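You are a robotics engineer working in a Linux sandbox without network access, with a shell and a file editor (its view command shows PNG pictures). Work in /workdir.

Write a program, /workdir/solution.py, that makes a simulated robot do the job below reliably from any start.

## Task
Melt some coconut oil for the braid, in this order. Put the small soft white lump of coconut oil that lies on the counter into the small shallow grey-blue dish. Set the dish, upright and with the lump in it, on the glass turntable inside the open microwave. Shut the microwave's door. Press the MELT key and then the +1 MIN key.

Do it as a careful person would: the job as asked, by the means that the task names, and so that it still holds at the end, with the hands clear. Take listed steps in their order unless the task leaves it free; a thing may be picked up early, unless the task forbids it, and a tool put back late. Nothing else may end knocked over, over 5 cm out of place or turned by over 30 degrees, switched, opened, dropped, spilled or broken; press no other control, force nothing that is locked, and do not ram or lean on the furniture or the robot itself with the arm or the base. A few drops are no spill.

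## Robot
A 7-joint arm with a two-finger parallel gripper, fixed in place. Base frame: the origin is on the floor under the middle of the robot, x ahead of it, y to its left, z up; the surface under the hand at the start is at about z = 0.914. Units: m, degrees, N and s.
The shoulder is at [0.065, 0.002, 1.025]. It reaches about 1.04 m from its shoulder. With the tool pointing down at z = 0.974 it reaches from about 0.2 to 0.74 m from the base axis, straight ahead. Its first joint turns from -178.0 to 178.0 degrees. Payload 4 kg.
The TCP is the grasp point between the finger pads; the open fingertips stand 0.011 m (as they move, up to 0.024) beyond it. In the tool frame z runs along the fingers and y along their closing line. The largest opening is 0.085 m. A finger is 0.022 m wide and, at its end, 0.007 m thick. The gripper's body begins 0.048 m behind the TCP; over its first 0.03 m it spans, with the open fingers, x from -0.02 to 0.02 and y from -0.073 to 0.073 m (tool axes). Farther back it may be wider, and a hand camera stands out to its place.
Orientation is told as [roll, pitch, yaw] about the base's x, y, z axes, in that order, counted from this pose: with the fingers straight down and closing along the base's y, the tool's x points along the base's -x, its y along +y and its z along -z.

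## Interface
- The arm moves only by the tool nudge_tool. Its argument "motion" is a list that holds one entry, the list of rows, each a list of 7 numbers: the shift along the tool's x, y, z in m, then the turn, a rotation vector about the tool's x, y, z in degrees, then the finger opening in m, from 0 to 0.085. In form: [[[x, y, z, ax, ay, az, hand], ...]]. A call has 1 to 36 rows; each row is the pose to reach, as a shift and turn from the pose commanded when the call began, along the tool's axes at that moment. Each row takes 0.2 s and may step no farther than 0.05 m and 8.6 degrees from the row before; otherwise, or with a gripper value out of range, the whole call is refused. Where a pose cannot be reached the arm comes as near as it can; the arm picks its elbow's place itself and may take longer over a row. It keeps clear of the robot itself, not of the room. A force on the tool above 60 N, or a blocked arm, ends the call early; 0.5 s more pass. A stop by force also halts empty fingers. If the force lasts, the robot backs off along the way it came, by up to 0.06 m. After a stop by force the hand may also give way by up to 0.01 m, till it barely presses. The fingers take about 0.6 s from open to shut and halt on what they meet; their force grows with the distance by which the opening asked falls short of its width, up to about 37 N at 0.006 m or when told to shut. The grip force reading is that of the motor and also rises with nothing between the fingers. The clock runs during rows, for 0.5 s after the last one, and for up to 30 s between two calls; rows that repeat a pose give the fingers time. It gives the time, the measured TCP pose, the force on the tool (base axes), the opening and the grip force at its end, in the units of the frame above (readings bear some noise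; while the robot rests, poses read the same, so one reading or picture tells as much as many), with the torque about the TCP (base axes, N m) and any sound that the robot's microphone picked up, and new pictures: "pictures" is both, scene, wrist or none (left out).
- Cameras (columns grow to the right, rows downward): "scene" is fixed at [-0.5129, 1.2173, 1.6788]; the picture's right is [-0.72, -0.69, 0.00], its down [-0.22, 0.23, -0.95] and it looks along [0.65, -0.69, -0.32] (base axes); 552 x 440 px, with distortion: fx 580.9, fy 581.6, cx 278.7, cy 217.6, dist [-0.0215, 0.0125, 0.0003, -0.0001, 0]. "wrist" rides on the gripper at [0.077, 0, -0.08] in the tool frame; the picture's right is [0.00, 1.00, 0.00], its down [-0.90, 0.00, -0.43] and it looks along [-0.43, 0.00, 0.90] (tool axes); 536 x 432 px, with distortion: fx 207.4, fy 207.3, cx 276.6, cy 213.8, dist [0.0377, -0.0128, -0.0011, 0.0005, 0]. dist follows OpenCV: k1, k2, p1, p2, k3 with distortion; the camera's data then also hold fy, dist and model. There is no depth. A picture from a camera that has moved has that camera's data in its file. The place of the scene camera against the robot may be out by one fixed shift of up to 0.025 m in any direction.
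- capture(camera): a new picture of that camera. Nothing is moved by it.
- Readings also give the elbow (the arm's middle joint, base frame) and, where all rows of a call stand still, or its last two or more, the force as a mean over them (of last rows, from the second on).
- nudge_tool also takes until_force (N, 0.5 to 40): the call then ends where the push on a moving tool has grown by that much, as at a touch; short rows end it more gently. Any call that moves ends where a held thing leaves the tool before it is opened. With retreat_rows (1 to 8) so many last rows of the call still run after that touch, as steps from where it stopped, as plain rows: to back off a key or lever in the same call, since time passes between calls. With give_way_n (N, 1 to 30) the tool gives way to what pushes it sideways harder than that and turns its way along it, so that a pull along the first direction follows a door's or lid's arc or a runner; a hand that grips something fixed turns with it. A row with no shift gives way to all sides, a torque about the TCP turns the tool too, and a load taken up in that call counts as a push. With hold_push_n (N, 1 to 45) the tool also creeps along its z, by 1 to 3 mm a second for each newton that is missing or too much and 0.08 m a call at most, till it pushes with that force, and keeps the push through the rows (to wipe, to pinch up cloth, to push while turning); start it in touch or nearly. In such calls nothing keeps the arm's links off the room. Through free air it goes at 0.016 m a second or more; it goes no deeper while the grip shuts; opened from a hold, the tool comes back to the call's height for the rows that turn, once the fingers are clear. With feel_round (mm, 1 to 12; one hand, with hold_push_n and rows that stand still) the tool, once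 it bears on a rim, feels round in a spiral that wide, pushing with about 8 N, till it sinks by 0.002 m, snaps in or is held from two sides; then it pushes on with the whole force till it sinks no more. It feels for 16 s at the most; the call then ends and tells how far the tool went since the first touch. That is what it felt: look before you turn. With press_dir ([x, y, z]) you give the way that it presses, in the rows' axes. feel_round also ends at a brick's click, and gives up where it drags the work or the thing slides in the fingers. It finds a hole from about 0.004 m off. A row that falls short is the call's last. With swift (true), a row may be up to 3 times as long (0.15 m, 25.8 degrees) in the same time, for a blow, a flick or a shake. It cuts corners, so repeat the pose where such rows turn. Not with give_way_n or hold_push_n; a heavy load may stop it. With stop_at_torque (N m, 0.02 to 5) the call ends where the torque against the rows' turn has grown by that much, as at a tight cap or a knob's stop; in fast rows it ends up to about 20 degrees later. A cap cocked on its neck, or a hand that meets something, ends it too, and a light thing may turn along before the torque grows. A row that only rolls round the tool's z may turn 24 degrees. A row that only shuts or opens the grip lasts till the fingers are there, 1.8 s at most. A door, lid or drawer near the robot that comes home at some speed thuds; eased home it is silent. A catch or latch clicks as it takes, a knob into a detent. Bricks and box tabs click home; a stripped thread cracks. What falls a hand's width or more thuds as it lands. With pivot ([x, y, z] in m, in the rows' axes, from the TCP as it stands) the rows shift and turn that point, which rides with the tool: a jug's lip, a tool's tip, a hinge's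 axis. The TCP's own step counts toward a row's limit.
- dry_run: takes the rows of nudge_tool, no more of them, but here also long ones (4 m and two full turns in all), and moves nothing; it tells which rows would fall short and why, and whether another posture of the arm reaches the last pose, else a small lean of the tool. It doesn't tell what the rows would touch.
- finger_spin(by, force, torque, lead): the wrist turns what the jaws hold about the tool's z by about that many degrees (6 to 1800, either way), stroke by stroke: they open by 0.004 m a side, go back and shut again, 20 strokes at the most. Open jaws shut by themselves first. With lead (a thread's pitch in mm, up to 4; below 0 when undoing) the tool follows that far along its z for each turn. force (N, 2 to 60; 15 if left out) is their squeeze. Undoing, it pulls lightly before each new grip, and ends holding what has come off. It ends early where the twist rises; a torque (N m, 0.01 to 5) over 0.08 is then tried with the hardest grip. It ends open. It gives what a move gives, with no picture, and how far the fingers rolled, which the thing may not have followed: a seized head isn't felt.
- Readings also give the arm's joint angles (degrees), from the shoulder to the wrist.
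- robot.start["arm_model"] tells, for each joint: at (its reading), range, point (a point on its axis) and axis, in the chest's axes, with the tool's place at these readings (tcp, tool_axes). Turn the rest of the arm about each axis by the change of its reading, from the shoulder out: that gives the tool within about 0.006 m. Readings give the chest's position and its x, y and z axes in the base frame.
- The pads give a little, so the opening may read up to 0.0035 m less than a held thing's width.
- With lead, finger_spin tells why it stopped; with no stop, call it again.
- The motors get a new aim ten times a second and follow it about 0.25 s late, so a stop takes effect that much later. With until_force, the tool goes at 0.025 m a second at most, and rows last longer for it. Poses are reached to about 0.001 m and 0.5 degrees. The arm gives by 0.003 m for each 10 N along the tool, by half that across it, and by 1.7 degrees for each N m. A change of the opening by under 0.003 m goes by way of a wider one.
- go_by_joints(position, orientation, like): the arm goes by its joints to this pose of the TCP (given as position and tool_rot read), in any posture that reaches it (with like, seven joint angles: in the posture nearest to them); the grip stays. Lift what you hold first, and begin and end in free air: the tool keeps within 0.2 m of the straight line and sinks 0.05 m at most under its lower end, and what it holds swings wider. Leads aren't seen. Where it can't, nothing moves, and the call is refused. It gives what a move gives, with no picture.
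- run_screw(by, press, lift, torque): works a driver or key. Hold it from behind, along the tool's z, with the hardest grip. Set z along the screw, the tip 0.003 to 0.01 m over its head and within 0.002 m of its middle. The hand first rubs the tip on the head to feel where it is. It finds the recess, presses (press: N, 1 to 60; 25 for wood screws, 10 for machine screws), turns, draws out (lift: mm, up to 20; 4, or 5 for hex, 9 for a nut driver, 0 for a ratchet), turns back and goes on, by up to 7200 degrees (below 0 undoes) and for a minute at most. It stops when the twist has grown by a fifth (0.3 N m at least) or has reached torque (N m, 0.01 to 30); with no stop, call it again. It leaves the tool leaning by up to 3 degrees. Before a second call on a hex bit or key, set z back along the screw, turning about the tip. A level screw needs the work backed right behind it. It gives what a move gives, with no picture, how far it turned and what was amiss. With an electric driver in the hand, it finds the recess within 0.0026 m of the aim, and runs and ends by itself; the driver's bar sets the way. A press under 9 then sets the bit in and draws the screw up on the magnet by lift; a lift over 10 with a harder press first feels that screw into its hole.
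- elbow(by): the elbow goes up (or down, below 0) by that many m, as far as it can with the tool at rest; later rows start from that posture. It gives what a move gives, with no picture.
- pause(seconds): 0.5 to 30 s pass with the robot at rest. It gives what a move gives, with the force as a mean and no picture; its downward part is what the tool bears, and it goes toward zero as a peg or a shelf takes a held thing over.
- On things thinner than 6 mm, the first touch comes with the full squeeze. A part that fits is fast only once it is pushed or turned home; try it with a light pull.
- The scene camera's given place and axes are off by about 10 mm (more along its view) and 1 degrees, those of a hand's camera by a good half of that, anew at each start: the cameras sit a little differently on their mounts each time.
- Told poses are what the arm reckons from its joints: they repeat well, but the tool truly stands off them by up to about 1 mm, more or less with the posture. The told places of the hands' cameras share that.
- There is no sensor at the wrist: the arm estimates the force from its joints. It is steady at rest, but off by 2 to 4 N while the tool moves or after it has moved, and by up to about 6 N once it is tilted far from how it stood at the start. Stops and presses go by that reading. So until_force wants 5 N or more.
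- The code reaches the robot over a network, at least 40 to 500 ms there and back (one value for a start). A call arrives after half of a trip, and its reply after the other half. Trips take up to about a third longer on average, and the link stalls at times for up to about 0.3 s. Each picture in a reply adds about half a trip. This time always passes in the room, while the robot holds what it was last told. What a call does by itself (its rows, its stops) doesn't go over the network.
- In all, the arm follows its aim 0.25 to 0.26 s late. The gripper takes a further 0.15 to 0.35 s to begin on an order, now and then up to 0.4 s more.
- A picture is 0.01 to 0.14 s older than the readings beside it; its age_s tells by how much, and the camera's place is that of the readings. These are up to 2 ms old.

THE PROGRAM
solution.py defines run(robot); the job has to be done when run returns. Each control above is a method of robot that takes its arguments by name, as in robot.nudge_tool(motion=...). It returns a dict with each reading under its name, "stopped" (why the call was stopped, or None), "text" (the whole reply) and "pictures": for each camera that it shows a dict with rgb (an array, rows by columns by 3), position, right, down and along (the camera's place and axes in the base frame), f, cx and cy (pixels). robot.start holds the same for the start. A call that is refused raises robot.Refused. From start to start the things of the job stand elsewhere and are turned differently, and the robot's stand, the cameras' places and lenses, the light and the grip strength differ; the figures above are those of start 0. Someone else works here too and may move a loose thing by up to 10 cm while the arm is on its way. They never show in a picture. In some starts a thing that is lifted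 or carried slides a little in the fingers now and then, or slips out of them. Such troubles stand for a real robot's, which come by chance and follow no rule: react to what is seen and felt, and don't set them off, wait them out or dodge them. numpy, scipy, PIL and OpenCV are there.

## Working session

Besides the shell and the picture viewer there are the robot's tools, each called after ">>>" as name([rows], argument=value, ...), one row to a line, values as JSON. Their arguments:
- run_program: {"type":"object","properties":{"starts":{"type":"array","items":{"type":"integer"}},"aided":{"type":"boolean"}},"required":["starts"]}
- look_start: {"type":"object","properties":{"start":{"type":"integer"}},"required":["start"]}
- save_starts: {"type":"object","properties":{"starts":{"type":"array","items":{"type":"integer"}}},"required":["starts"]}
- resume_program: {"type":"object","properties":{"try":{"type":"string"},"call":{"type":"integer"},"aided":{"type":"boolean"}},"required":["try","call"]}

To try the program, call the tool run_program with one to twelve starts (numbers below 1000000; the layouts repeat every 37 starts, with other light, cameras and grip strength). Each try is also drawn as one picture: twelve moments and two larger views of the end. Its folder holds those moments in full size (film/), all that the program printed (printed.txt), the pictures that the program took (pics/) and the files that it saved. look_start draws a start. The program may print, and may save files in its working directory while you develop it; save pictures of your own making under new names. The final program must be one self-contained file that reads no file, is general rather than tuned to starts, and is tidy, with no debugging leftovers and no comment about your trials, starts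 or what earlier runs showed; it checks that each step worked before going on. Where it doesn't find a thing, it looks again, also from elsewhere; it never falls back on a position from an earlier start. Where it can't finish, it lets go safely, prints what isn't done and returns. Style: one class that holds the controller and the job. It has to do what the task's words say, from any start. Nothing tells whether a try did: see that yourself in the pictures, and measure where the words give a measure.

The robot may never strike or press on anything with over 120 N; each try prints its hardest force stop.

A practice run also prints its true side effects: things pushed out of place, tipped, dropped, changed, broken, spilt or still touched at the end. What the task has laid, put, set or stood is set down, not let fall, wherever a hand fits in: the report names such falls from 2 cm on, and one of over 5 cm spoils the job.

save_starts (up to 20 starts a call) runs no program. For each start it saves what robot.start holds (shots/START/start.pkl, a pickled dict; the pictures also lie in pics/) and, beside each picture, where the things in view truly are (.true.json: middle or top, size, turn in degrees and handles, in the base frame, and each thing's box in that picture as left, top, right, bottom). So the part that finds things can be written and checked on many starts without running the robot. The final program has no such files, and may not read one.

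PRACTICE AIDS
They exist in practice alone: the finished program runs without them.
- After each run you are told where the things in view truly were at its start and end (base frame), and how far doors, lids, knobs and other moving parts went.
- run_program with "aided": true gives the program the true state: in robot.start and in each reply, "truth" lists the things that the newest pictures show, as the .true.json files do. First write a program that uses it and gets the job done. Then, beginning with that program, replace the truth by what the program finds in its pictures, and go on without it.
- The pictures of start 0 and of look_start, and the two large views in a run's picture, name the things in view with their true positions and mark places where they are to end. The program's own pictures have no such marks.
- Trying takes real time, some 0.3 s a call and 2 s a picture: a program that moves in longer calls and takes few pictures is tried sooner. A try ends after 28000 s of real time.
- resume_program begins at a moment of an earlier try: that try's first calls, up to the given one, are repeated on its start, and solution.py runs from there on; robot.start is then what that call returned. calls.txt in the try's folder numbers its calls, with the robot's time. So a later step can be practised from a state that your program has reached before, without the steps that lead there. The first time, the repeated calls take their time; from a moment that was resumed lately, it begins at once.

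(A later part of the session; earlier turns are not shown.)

View /workdir/tmp/b.png

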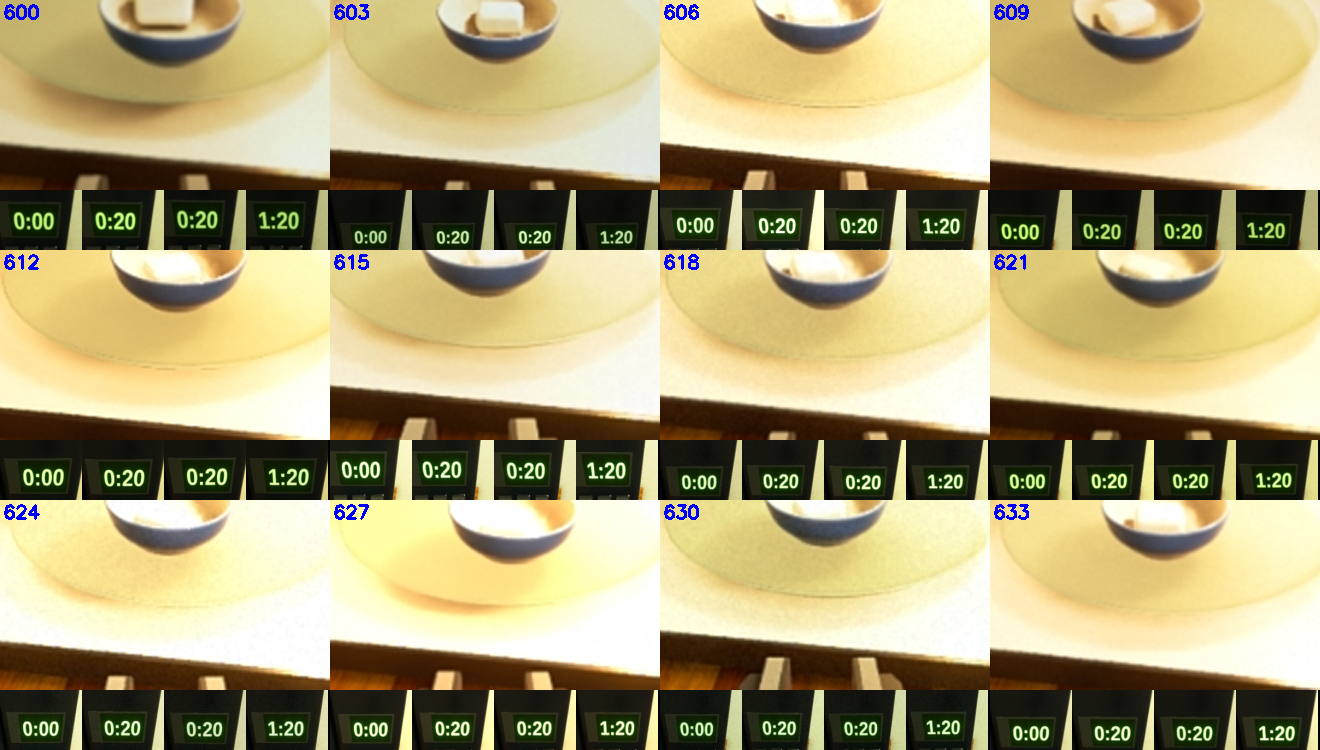

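```bash
cd /workdir && python3 - <<'EOF'
import glob,cv2,numpy as np
rows=[]
for s in (624,627,630):
    fs=sorted(glob.glob(f'runs/042_start{s}/pics/*_wrist.png'))
    ims=[cv2.imread(f) for f in fs]
    k=max(range(len(ims)-7,len(ims)-4),key=lambda i:ims[i][60:220,180:380].mean())
    cav=ims[k][125:195,235:335].astype(float)/255
    cav=cv2.resize((255*cav**4).astype(np.uint8),(400,280),interpolation=cv2.INTER_CUBIC)
    cv2.putText(cav,str(s),(3,270),0,.7,(255,0,0),2)
    rows.append(np.hstack([cv2.resize(ims[i],(347,280),interpolation=cv2.INTER_AREA) for i in (k-3,k-1)]+[cav]))
cv2.imwrite('tmp/b.png',np.vstack(rows))
EOF
for s in 603 615 621; do echo $s; awk '{printf "%s:%s ", $1, substr($4,1,1)}' runs/042_start$s/calls.txt; echo; done
```

```text
603
1:c 2:n 3:g 4:n 5:c 6:n 7:c 8:n 9:c 10:n 11:c 12:n 13:c 14:n 15:c 16:n 17:c 18:n 19:c 20:n 21:c 22:n 23:n 24:n 25:c 26:n 27:c 28:n 29:n 30:n 31:n 32:c 33:n 34:c 35:n 36:g 37:n 38:c 39:n 40:c 41:n 42:n 43:n 44:n 45:n 46:n 47:n 48:n 49:g 50:n 51:c 52:n 53:g 54:n 55:c 56:n 57:c 58:n 59:n 60:n 61:n 62:n 63:n 64:n 65:n 66:n 67:n 68:n 69:c 70:n 71:n 72:n 73:n 74:n 75:n 76:c 77:n 78:n 79:n 80:n 81:n 82:n 83:n 84:n 85:c 86:n 87:c 88:n 89:n 90:n 91:n 92:n 93:c 94:n 
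615
1:c 2:n 3:g 4:n 5:c 6:n 7:c 8:n 9:c 10:n 11:c 12:n 13:c 14:n 15:c 16:n 17:c 18:n 19:c 20:n 21:c 22:n 23:c 24:n 25:n 26:n 27:c 28:n 29:c 30:n 31:n 32:n 33:n 34:c 35:n 36:c 37:n 38:g 39:n 40:c 41:n 42:c 43:n 44:n 45:n 46:n 47:n 48:n 49:n 50:g 51:n 52:c 53:n 54:c 55:n 56:g 57:n 58:c 59:n 60:c 61:n 62:n 63:n 64:n 65:n 66:n 67:n 68:n 69:n 70:n 71:n 72:c 73:n 74:n 75:n 76:n 77:n 78:n 79:c 80:n 81:n 82:n 83:n 84:n 85:n 86:n 87:n 88:c 89:n 90:c 91:n 92:n 93:n 94:n 95:n 96:n 97:n 98:n 99:c 100:n 
621
1:c 2:n 3:g 4:n 5:c 6:n 7:c 8:n 9:c 10:n 11:c 12:n 13:c 14:n 15:c 16:n 17:c 18:n 19:c 20:n 21:c 22:n 23:c 24:n 25:n 26:n 27:c 28:n 29:c 30:n 31:n 32:n 33:n 34:c 35:n 36:c 37:n 38:g 39:n 40:c 41:n 42:c 43:n 44:n 45:n 46:n 47:n 48:n 49:n 50:n 51:g 52:n 53:c 54:n 55:c 56:n 57:g 58:n 59:c 60:n 61:c 62:n 63:n 64:n 65:n 66:n 67:n 68:n 69:n 70:n 71:n 72:c 73:n 74:n 75:n 76:n 77:n 78:n 79:c 80:n 81:n 82:n 83:n 84:n 85:c 86:n 87:c 88:n 89:n 90:n 91:n 92:n 93:n 94:n 95:c 96:n 
```

View /workdir/tmp/b.png

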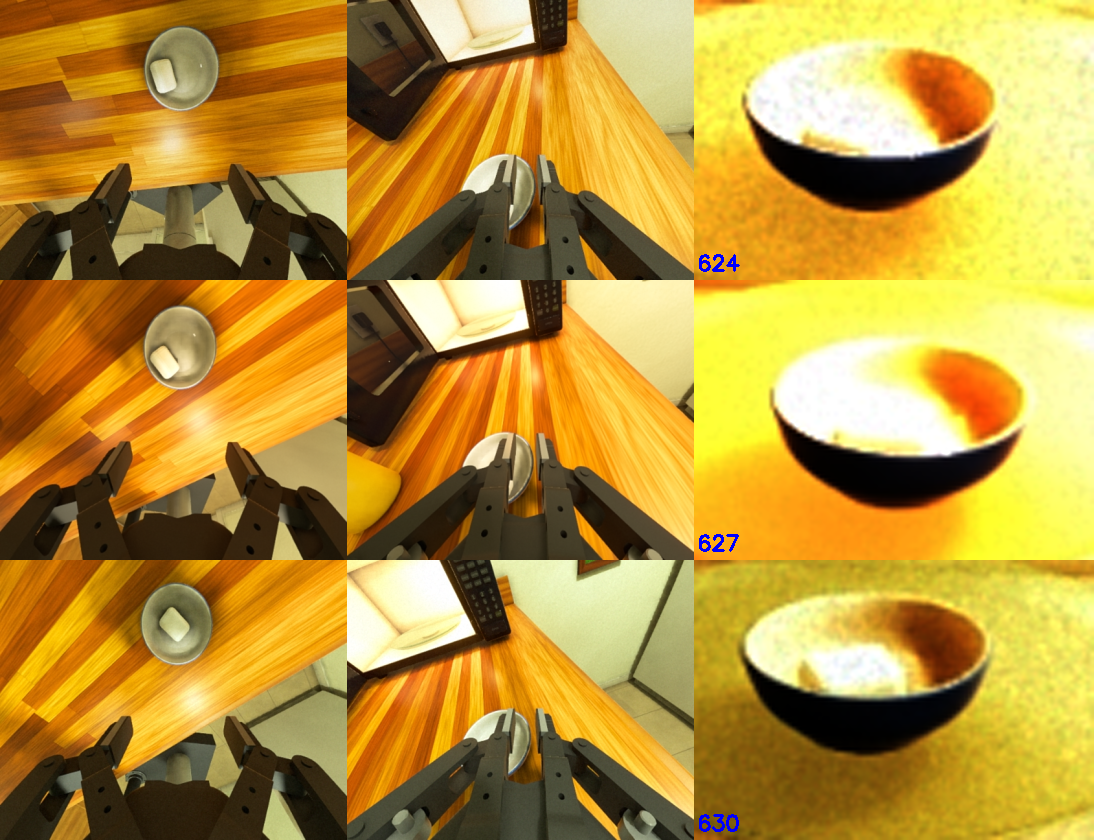

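```bash
cd /workdir && cat > solution.py <<'EOF'
def run(robot):
    s = robot.start
    print({k: s.get(k) for k in ("position", "finger_gap", "grip_force", "stopped", "heard")})
    r = robot.capture(camera="wrist")
    for t in r.get("truth") or []:
        if t["name"] in ("coconut oil lump", "melting dish"):
            print(t["name"], t["centre"], "tilt", t.get("tilt"))
EOF
grep capture runs/042_start627/calls.txt | tail -6; sed -n 41,47p runs/042_start603/calls.txt | tr '\n' ';'; echo; sed -n 42,48p runs/042_start615/calls.txt | tr '\n' ';'; echo; sed -n 42,49p runs/042_start621/calls.txt | tr '\n' ';'
```

```text
42 83.7 s capture
53 109.3 s capture
60 130.8 s capture
67 143.7 s capture
69 145.4 s capture
78 161.0 s capture
41 85.3 s nudge_tool;42 87.2 s nudge_tool;43 88.8 s nudge_tool;44 93.6 s nudge_tool;45 95.5 s nudge_tool;46 97.3 s nudge_tool;47 99.9 s nudge_tool;
42 89.1 s capture;43 91.8 s nudge_tool;44 93.7 s nudge_tool;45 95.3 s nudge_tool;46 97.6 s nudge_tool;47 99.6 s nudge_tool;48 102.2 s nudge_tool;
42 91.4 s capture;43 94.2 s nudge_tool;44 95.4 s nudge_tool;45 97.2 s nudge_tool;46 98.8 s nudge_tool;47 101.3 s nudge_tool;48 103.2 s nudge_tool;49 105.8 s nudge_tool;
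```

>>> resume_program(try="042_start627", call=52, aided=true)

```text
start 627: the program ran to its end; ended at 109 s after 1 calls; force stops 0; side effects: none; picture: runs/043_start627/film.png
truly, at the start (base frame, m): coconut oil lump middle [0.46, 0.177, 0.922]; melting dish middle [0.581, 0.094, 0.929], turned 44.0 degrees; plate glass top [1.077, -0.231, 0.96], turned -135.0 degrees; microwave door middle [0.941, 0.113, 1.055], turned to 80.0 degrees (shut 0.0, open 100.0); melt key middle [0.778, -0.279, 1.064], slid to -0.0 (shut 0.0, open 0.002); one minute key middle [0.778, -0.279, 1.05], slid to -0.0 (shut 0.0, open 0.002)
truly, at the end (base frame, m): coconut oil lump middle [1.022, -0.188, 0.979]; melting dish middle [1.035, -0.203, 0.975], turned 40.0 degrees; plate glass top [1.077, -0.231, 0.96], turned -136.0 degrees; microwave door middle [0.941, 0.113, 1.055], turned to 80.0 degrees (shut 0.0, open 100.0); four key middle [0.808, -0.25, 1.016], slid to -0.0 (shut 0.0, open 0.002); seven key middle [0.808, -0.25, 1.0], slid to -0.0 (shut 0.0, open 0.002); stop key middle [0.808, -0.25, 0.985], slid to -0.0 (shut 0.0, open 0.002); zero key middle [0.793, -0.265, 0.985], slid to -0.0 (shut 0.0, open 0.002); door release button middle [0.792, -0.263, 0.956], slid to -0.0 (shut 0.0, open 0.005); glass turntable middle [1.077, -0.231, 0.959], turned to -1.4 degrees (shut 0.0, open 360.0); microwave middle [1.045, -0.255, 1.049], turned -135.0 degrees; mug middle [0.716, 0.245, 0.961], turned 15.0 degrees; microwave cord middle [1.292, -0.01, 0.941]
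truly, parts that move: microwave door turns from 0 (shut) to 100 (open) degrees: 80 at the start, 80 to 80 on the way, 80 at the end; melt key slides from 0 (shut) to 2 (open) mm: -0 at the start, -0 to -0 on the way, -0 at the end; one minute key slides from 0 (shut) to 2 (open) mm: -0 at the start, -0 to -0 on the way, -0 at the end; door release button slides from 0 (shut) to 5 (open) mm: -0 at the start, -0 to -0 on the way, -0 at the end; glass turntable turns from 0 (shut) to 360 (open) degrees: 0 at the start, -1.4 to 0.2 on the way, -1.4 at the end; second kitchen chest drawer slides from 0 (shut) to 455 (open) mm: 0 at the start, 0 to 0 on the way, 0 at the end; four key slides from 0 (shut) to 2 (open) mm: -0 at the start, -0 to -0 on the way, -0 at the end; seven key slides from 0 (shut) to 2 (open) mm: -0 at the start, -0 to -0 on the way, -0 at the end
{'position': [0.8907, -0.0772, 1.0135], 'finger_gap': 0.0204, 'grip_force': 0.1, 'stopped': None, 'heard': None}
coconut oil lump [1.022, -0.188, 0.979] tilt None
melting dish [1.035, -0.203, 0.975] tilt 0
```

>>> resume_program(try="042_start603", call=44, aided=true)

```text
start 603: the program ran to its end; ended at 94 s after 1 calls; force stops 0; side effects: melt dish is still touched; picture: runs/044_start603/film.png
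truly, at the start (base frame, m): coconut oil lump middle [0.247, 0.389, 0.922]; melting dish middle [0.371, 0.173, 0.929], turned 134.0 degrees; plate glass top [0.865, -0.019, 0.96], turned -135.0 degrees; microwave door middle [0.729, 0.325, 1.055], turned to 80.0 degrees (shut 0.0, open 100.0); melt key middle [0.566, -0.067, 1.064], slid to -0.0 (shut 0.0, open 0.002); one minute key middle [0.566, -0.067, 1.05], slid to -0.0 (shut 0.0, open 0.002); pizza key middle [0.566, -0.067, 1.092], slid to -0.0 (shut 0.0, open 0.002); veg key middle [0.566, -0.067, 1.078], slid to -0.0 (shut 0.0, open 0.002); potato key middle [0.581, -0.052, 1.092], slid to -0.0 (shut 0.0, open 0.002); plate key middle [0.581, -0.052, 1.078], slid to -0.0 (shut 0.0, open 0.002); soften key middle [0.581, -0.052, 1.064], slid to -0.0 (shut 0.0, open 0.002); three key middle [0.566, -0.067, 1.03], slid to -0.0 (shut 0.0, open 0.002); thirty second key middle [0.581, -0.052, 1.05], slid to -0.0 (shut 0.0, open 0.002); popcorn key middle [0.596, -0.037, 1.092], slid to -0.0 (shut 0.0, open 0.002); drink key middle [0.596, -0.037, 1.078], slid to -0.0 (shut 0.0, open 0.002); six key middle [0.566, -0.067, 1.016], slid to -0.0 (shut 0.0, open 0.002)
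truly, at the end (base frame, m): coconut oil lump middle [0.72, 0.139, 0.942]; melting dish middle [0.707, 0.144, 0.94], turned 131.0 degrees; plate glass top [0.865, -0.019, 0.96], turned -135.0 degrees; microwave door middle [0.729, 0.325, 1.055], turned to 80.0 degrees (shut 0.0, open 100.0); stop key middle [0.595, -0.038, 0.985], slid to -0.0 (shut 0.0, open 0.002); door release button middle [0.58, -0.051, 0.956], slid to -0.0 (shut 0.0, open 0.005); start key middle [0.566, -0.068, 0.985], slid to -0.0 (shut 0.0, open 0.002); glass turntable middle [0.865, -0.019, 0.959], turned to 0.0 degrees (shut 0.0, open 360.0); microwave middle [0.833, -0.043, 1.049], turned -135.0 degrees; mug middle [0.529, 0.432, 0.961], turned 15.0 degrees; microwave cord middle [1.079, 0.202, 0.941]; oil brush middle [0.536, 0.553, 0.918], turned -132.0 degrees
truly, parts that move: microwave door turns from 0 (shut) to 100 (open) degrees: 80 at the start, 80 to 80 on the way, 80 at the end; melt key slides from 0 (shut) to 2 (open) mm: -0 at the start, -0 to -0 on the way, -0 at the end; one minute key slides from 0 (shut) to 2 (open) mm: -0 at the start, -0 to -0 on the way, -0 at the end; pizza key slides from 0 (shut) to 2 (open) mm: -0 at the start, -0 to -0 on the way, -0 at the end; veg key slides from 0 (shut) to 2 (open) mm: -0 at the start, -0 to -0 on the way, -0 at the end; potato key slides from 0 (shut) to 2 (open) mm: -0 at the start, -0 to -0 on the way, -0 at the end; plate key slides from 0 (shut) to 2 (open) mm: -0 at the start, -0 to -0 on the way, -0 at the end; soften key slides from 0 (shut) to 2 (open) mm: -0 at the start, -0 to -0 on the way, -0 at the end
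{'position': [0.671, 0.1207, 0.9629], 'finger_gap': 0.0052, 'grip_force': 25.4, 'stopped': None, 'heard': None}
coconut oil lump [0.72, 0.139, 0.942] tilt None
melting dish [0.707, 0.144, 0.94] tilt 6
```

>>> resume_program(try="042_start615", call=45, aided=true)

```text
start 615: the program ran to its end; ended at 95 s after 1 calls; force stops 0; side effects: melt dish is still touched; picture: runs/045_start615/film.png
truly, at the start (base frame, m): coconut oil lump middle [0.5, 0.05, 0.922]; melting dish middle [0.328, -0.178, 0.929], turned 0.0 degrees; plate glass top [0.648, -0.675, 0.96], turned -180.0 degrees; microwave door middle [0.795, -0.336, 1.055], turned to 80.0 degrees (shut 0.0, open 100.0); mug middle [0.664, -0.015, 0.961], turned -30.0 degrees; oil dish middle [0.664, 0.16, 0.937], turned 180.0 degrees; oil brush middle [0.754, 0.065, 0.918], turned -177.0 degrees
truly, at the end (base frame, m): coconut oil lump middle [0.33, -0.178, 0.944]; melting dish middle [0.326, -0.179, 0.943], turned -3.0 degrees; plate glass top [0.648, -0.675, 0.96], turned -180.0 degrees; microwave door middle [0.795, -0.336, 1.055], turned to 80.0 degrees (shut 0.0, open 100.0); melt key middle [0.403, -0.498, 1.064], slid to -0.0 (shut 0.0, open 0.002); one minute key middle [0.403, -0.498, 1.05], slid to -0.0 (shut 0.0, open 0.002); start key middle [0.402, -0.498, 0.985], slid to -0.0 (shut 0.0, open 0.002); nine key middle [0.402, -0.498, 1.0], slid to -0.0 (shut 0.0, open 0.002); six key middle [0.402, -0.498, 1.016], slid to -0.0 (shut 0.0, open 0.002); door release button middle [0.424, -0.496, 0.956], slid to -0.0 (shut 0.0, open 0.005); three key middle [0.402, -0.498, 1.03], slid to -0.0 (shut 0.0, open 0.002); zero key middle [0.423, -0.498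, 0.985], slid to -0.0 (shut 0.0, open 0.002); eight key middle [0.423, -0.498, 1.0], slid to -0.0 (shut 0.0, open 0.002); five key middle [0.423, -0.498, 1.016], slid to -0.0 (shut 0.0, open 0.002); two key middle [0.424, -0.498, 1.03], slid to -0.0 (shut 0.0, open 0.002); stop key middle [0.444, -0.498, 0.985], slid to -0.0 (shut 0.0, open 0.002)
truly, parts that move: microwave door turns from 0 (shut) to 100 (open) degrees: 80 at the start, 80 to 80 on the way, 80 at the end; door release button slides from 0 (shut) to 5 (open) mm: -0 at the start, -0 to -0 on the way, -0 at the end; glass turntable turns from 0 (shut) to 360 (open) degrees: 0 at the start, 0 to 0 on the way, 0 at the end; melt key slides from 0 (shut) to 2 (open) mm: -0 at the start, -0 to -0 on the way, -0 at the end; one minute key slides from 0 (shut) to 2 (open) mm: -0 at the start, -0 to -0 on the way, -0 at the end; start key slides from 0 (shut) to 2 (open) mm: -0 at the start, -0 to -0 on the way, -0 at the end; nine key slides from 0 (shut) to 2 (open) mm: -0 at the start, -0 to -0 on the way, -0 at the end; six key slides from 0 (shut) to 2 (open) mm: -0 at the start, -0 to -0 on the way, -0 at the end
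{'position': [0.2927, -0.1558, 0.9624], 'finger_gap': 0.0069, 'grip_force': 25.6, 'stopped': None, 'heard': None}
coconut oil lump [0.33, -0.178, 0.944] tilt None
melting dish [0.326, -0.179, 0.943] tilt 1
```

>>> resume_program(try="042_start621", call=46, aided=true)

```text
start 621: the program ran to its end; ended at 99 s after 1 calls; force stops 0; side effects: melt dish is still touched; picture: runs/046_start621/film.png
truly, at the start (base frame, m): coconut oil lump middle [0.5, -0.05, 0.922]; melting dish middle [0.54, -0.236, 0.929], turned 2.0 degrees; plate glass top [0.648, -0.775, 0.96], turned -180.0 degrees; microwave door middle [0.795, -0.436, 1.055], turned to 80.0 degrees (shut 0.0, open 100.0); melt key middle [0.403, -0.598, 1.064], slid to -0.0 (shut 0.0, open 0.002); one minute key middle [0.403, -0.598, 1.05], slid to -0.0 (shut 0.0, open 0.002); mug middle [0.73, -0.073, 0.961], turned -30.0 degrees; oil dish middle [0.73, 0.102, 0.937], turned 180.0 degrees
truly, at the end (base frame, m): coconut oil lump middle [0.543, -0.219, 0.945]; melting dish middle [0.538, -0.237, 0.942], turned -1.0 degrees; plate glass top [0.648, -0.775, 0.96], turned -180.0 degrees; microwave door middle [0.795, -0.436, 1.055], turned to 80.0 degrees (shut 0.0, open 100.0); melt key middle [0.403, -0.598, 1.064], slid to -0.0 (shut 0.0, open 0.002); one minute key middle [0.403, -0.598, 1.05], slid to -0.0 (shut 0.0, open 0.002); mug middle [0.73, -0.073, 0.961], turned -30.0 degrees; stop key middle [0.444, -0.598, 0.985], slid to -0.0 (shut 0.0, open 0.002); seven key middle [0.444, -0.598, 1.0], slid to -0.0 (shut 0.0, open 0.002); door release button middle [0.424, -0.596, 0.956], slid to -0.0 (shut 0.0, open 0.005); four key middle [0.445, -0.598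, 1.016], slid to -0.0 (shut 0.0, open 0.002); zero key middle [0.423, -0.598, 0.985], slid to -0.0 (shut 0.0, open 0.002); eight key middle [0.423, -0.598, 1.0], slid to -0.0 (shut 0.0, open 0.002); one key middle [0.445, -0.598, 1.03], slid to -0.0 (shut 0.0, open 0.002); five key middle [0.423, -0.598, 1.016], slid to -0.0 (shut 0.0, open 0.002); start key middle [0.402, -0.598, 0.985], slid to -0.0 (shut 0.0, open 0.002)
truly, parts that move: microwave door turns from 0 (shut) to 100 (open) degrees: 80 at the start, 80 to 80 on the way, 80 at the end; melt key slides from 0 (shut) to 2 (open) mm: -0 at the start, -0 to -0 on the way, -0 at the end; one minute key slides from 0 (shut) to 2 (open) mm: -0 at the start, -0 to -0 on the way, -0 at the end; pizza key slides from 0 (shut) to 2 (open) mm: -0 at the start, -0 to -0 on the way, -0 at the end; potato key slides from 0 (shut) to 2 (open) mm: -0 at the start, -0 to -0 on the way, -0 at the end; veg key slides from 0 (shut) to 2 (open) mm: -0 at the start, -0 to -0 on the way, -0 at the end; popcorn key slides from 0 (shut) to 2 (open) mm: -0 at the start, -0 to -0 on the way, -0 at the end; plate key slides from 0 (shut) to 2 (open) mm: -0 at the start, -0 to -0 on the way, -0 at the end
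{'position': [0.4987, -0.2398, 0.9629], 'finger_gap': 0.0064, 'grip_force': 41.8, 'stopped': None, 'heard': None}
coconut oil lump [0.543, -0.219, 0.945] tilt None
melting dish [0.538, -0.237, 0.942] tilt 1
```

```bash
cd /workdir && cp dev/core.py solution.py && cp dev/core.py dev/final_042.py && cmp dev/core.py solution.py && echo restored
```

```text
restored
```

```bash
cd /workdir && ls runs/042_start600; for f in runs/042_start600/*.py; do [ -f "$f" ] && cmp "$f" solution.py && echo "same as the tried file"; done; python3 -c "import solution" && grep -nE "open\(|pickle|truth|print\(" solution.py; awk 'length>100' solution.py | wc -l
```

```text
calls.txt
film
film.png
pics
printed.txt
solution.py
same as the tried file
1053:            print(f"Stopped: {trouble}. Not done: {'; '.join(name for name, _ in steps)}.")
0
```

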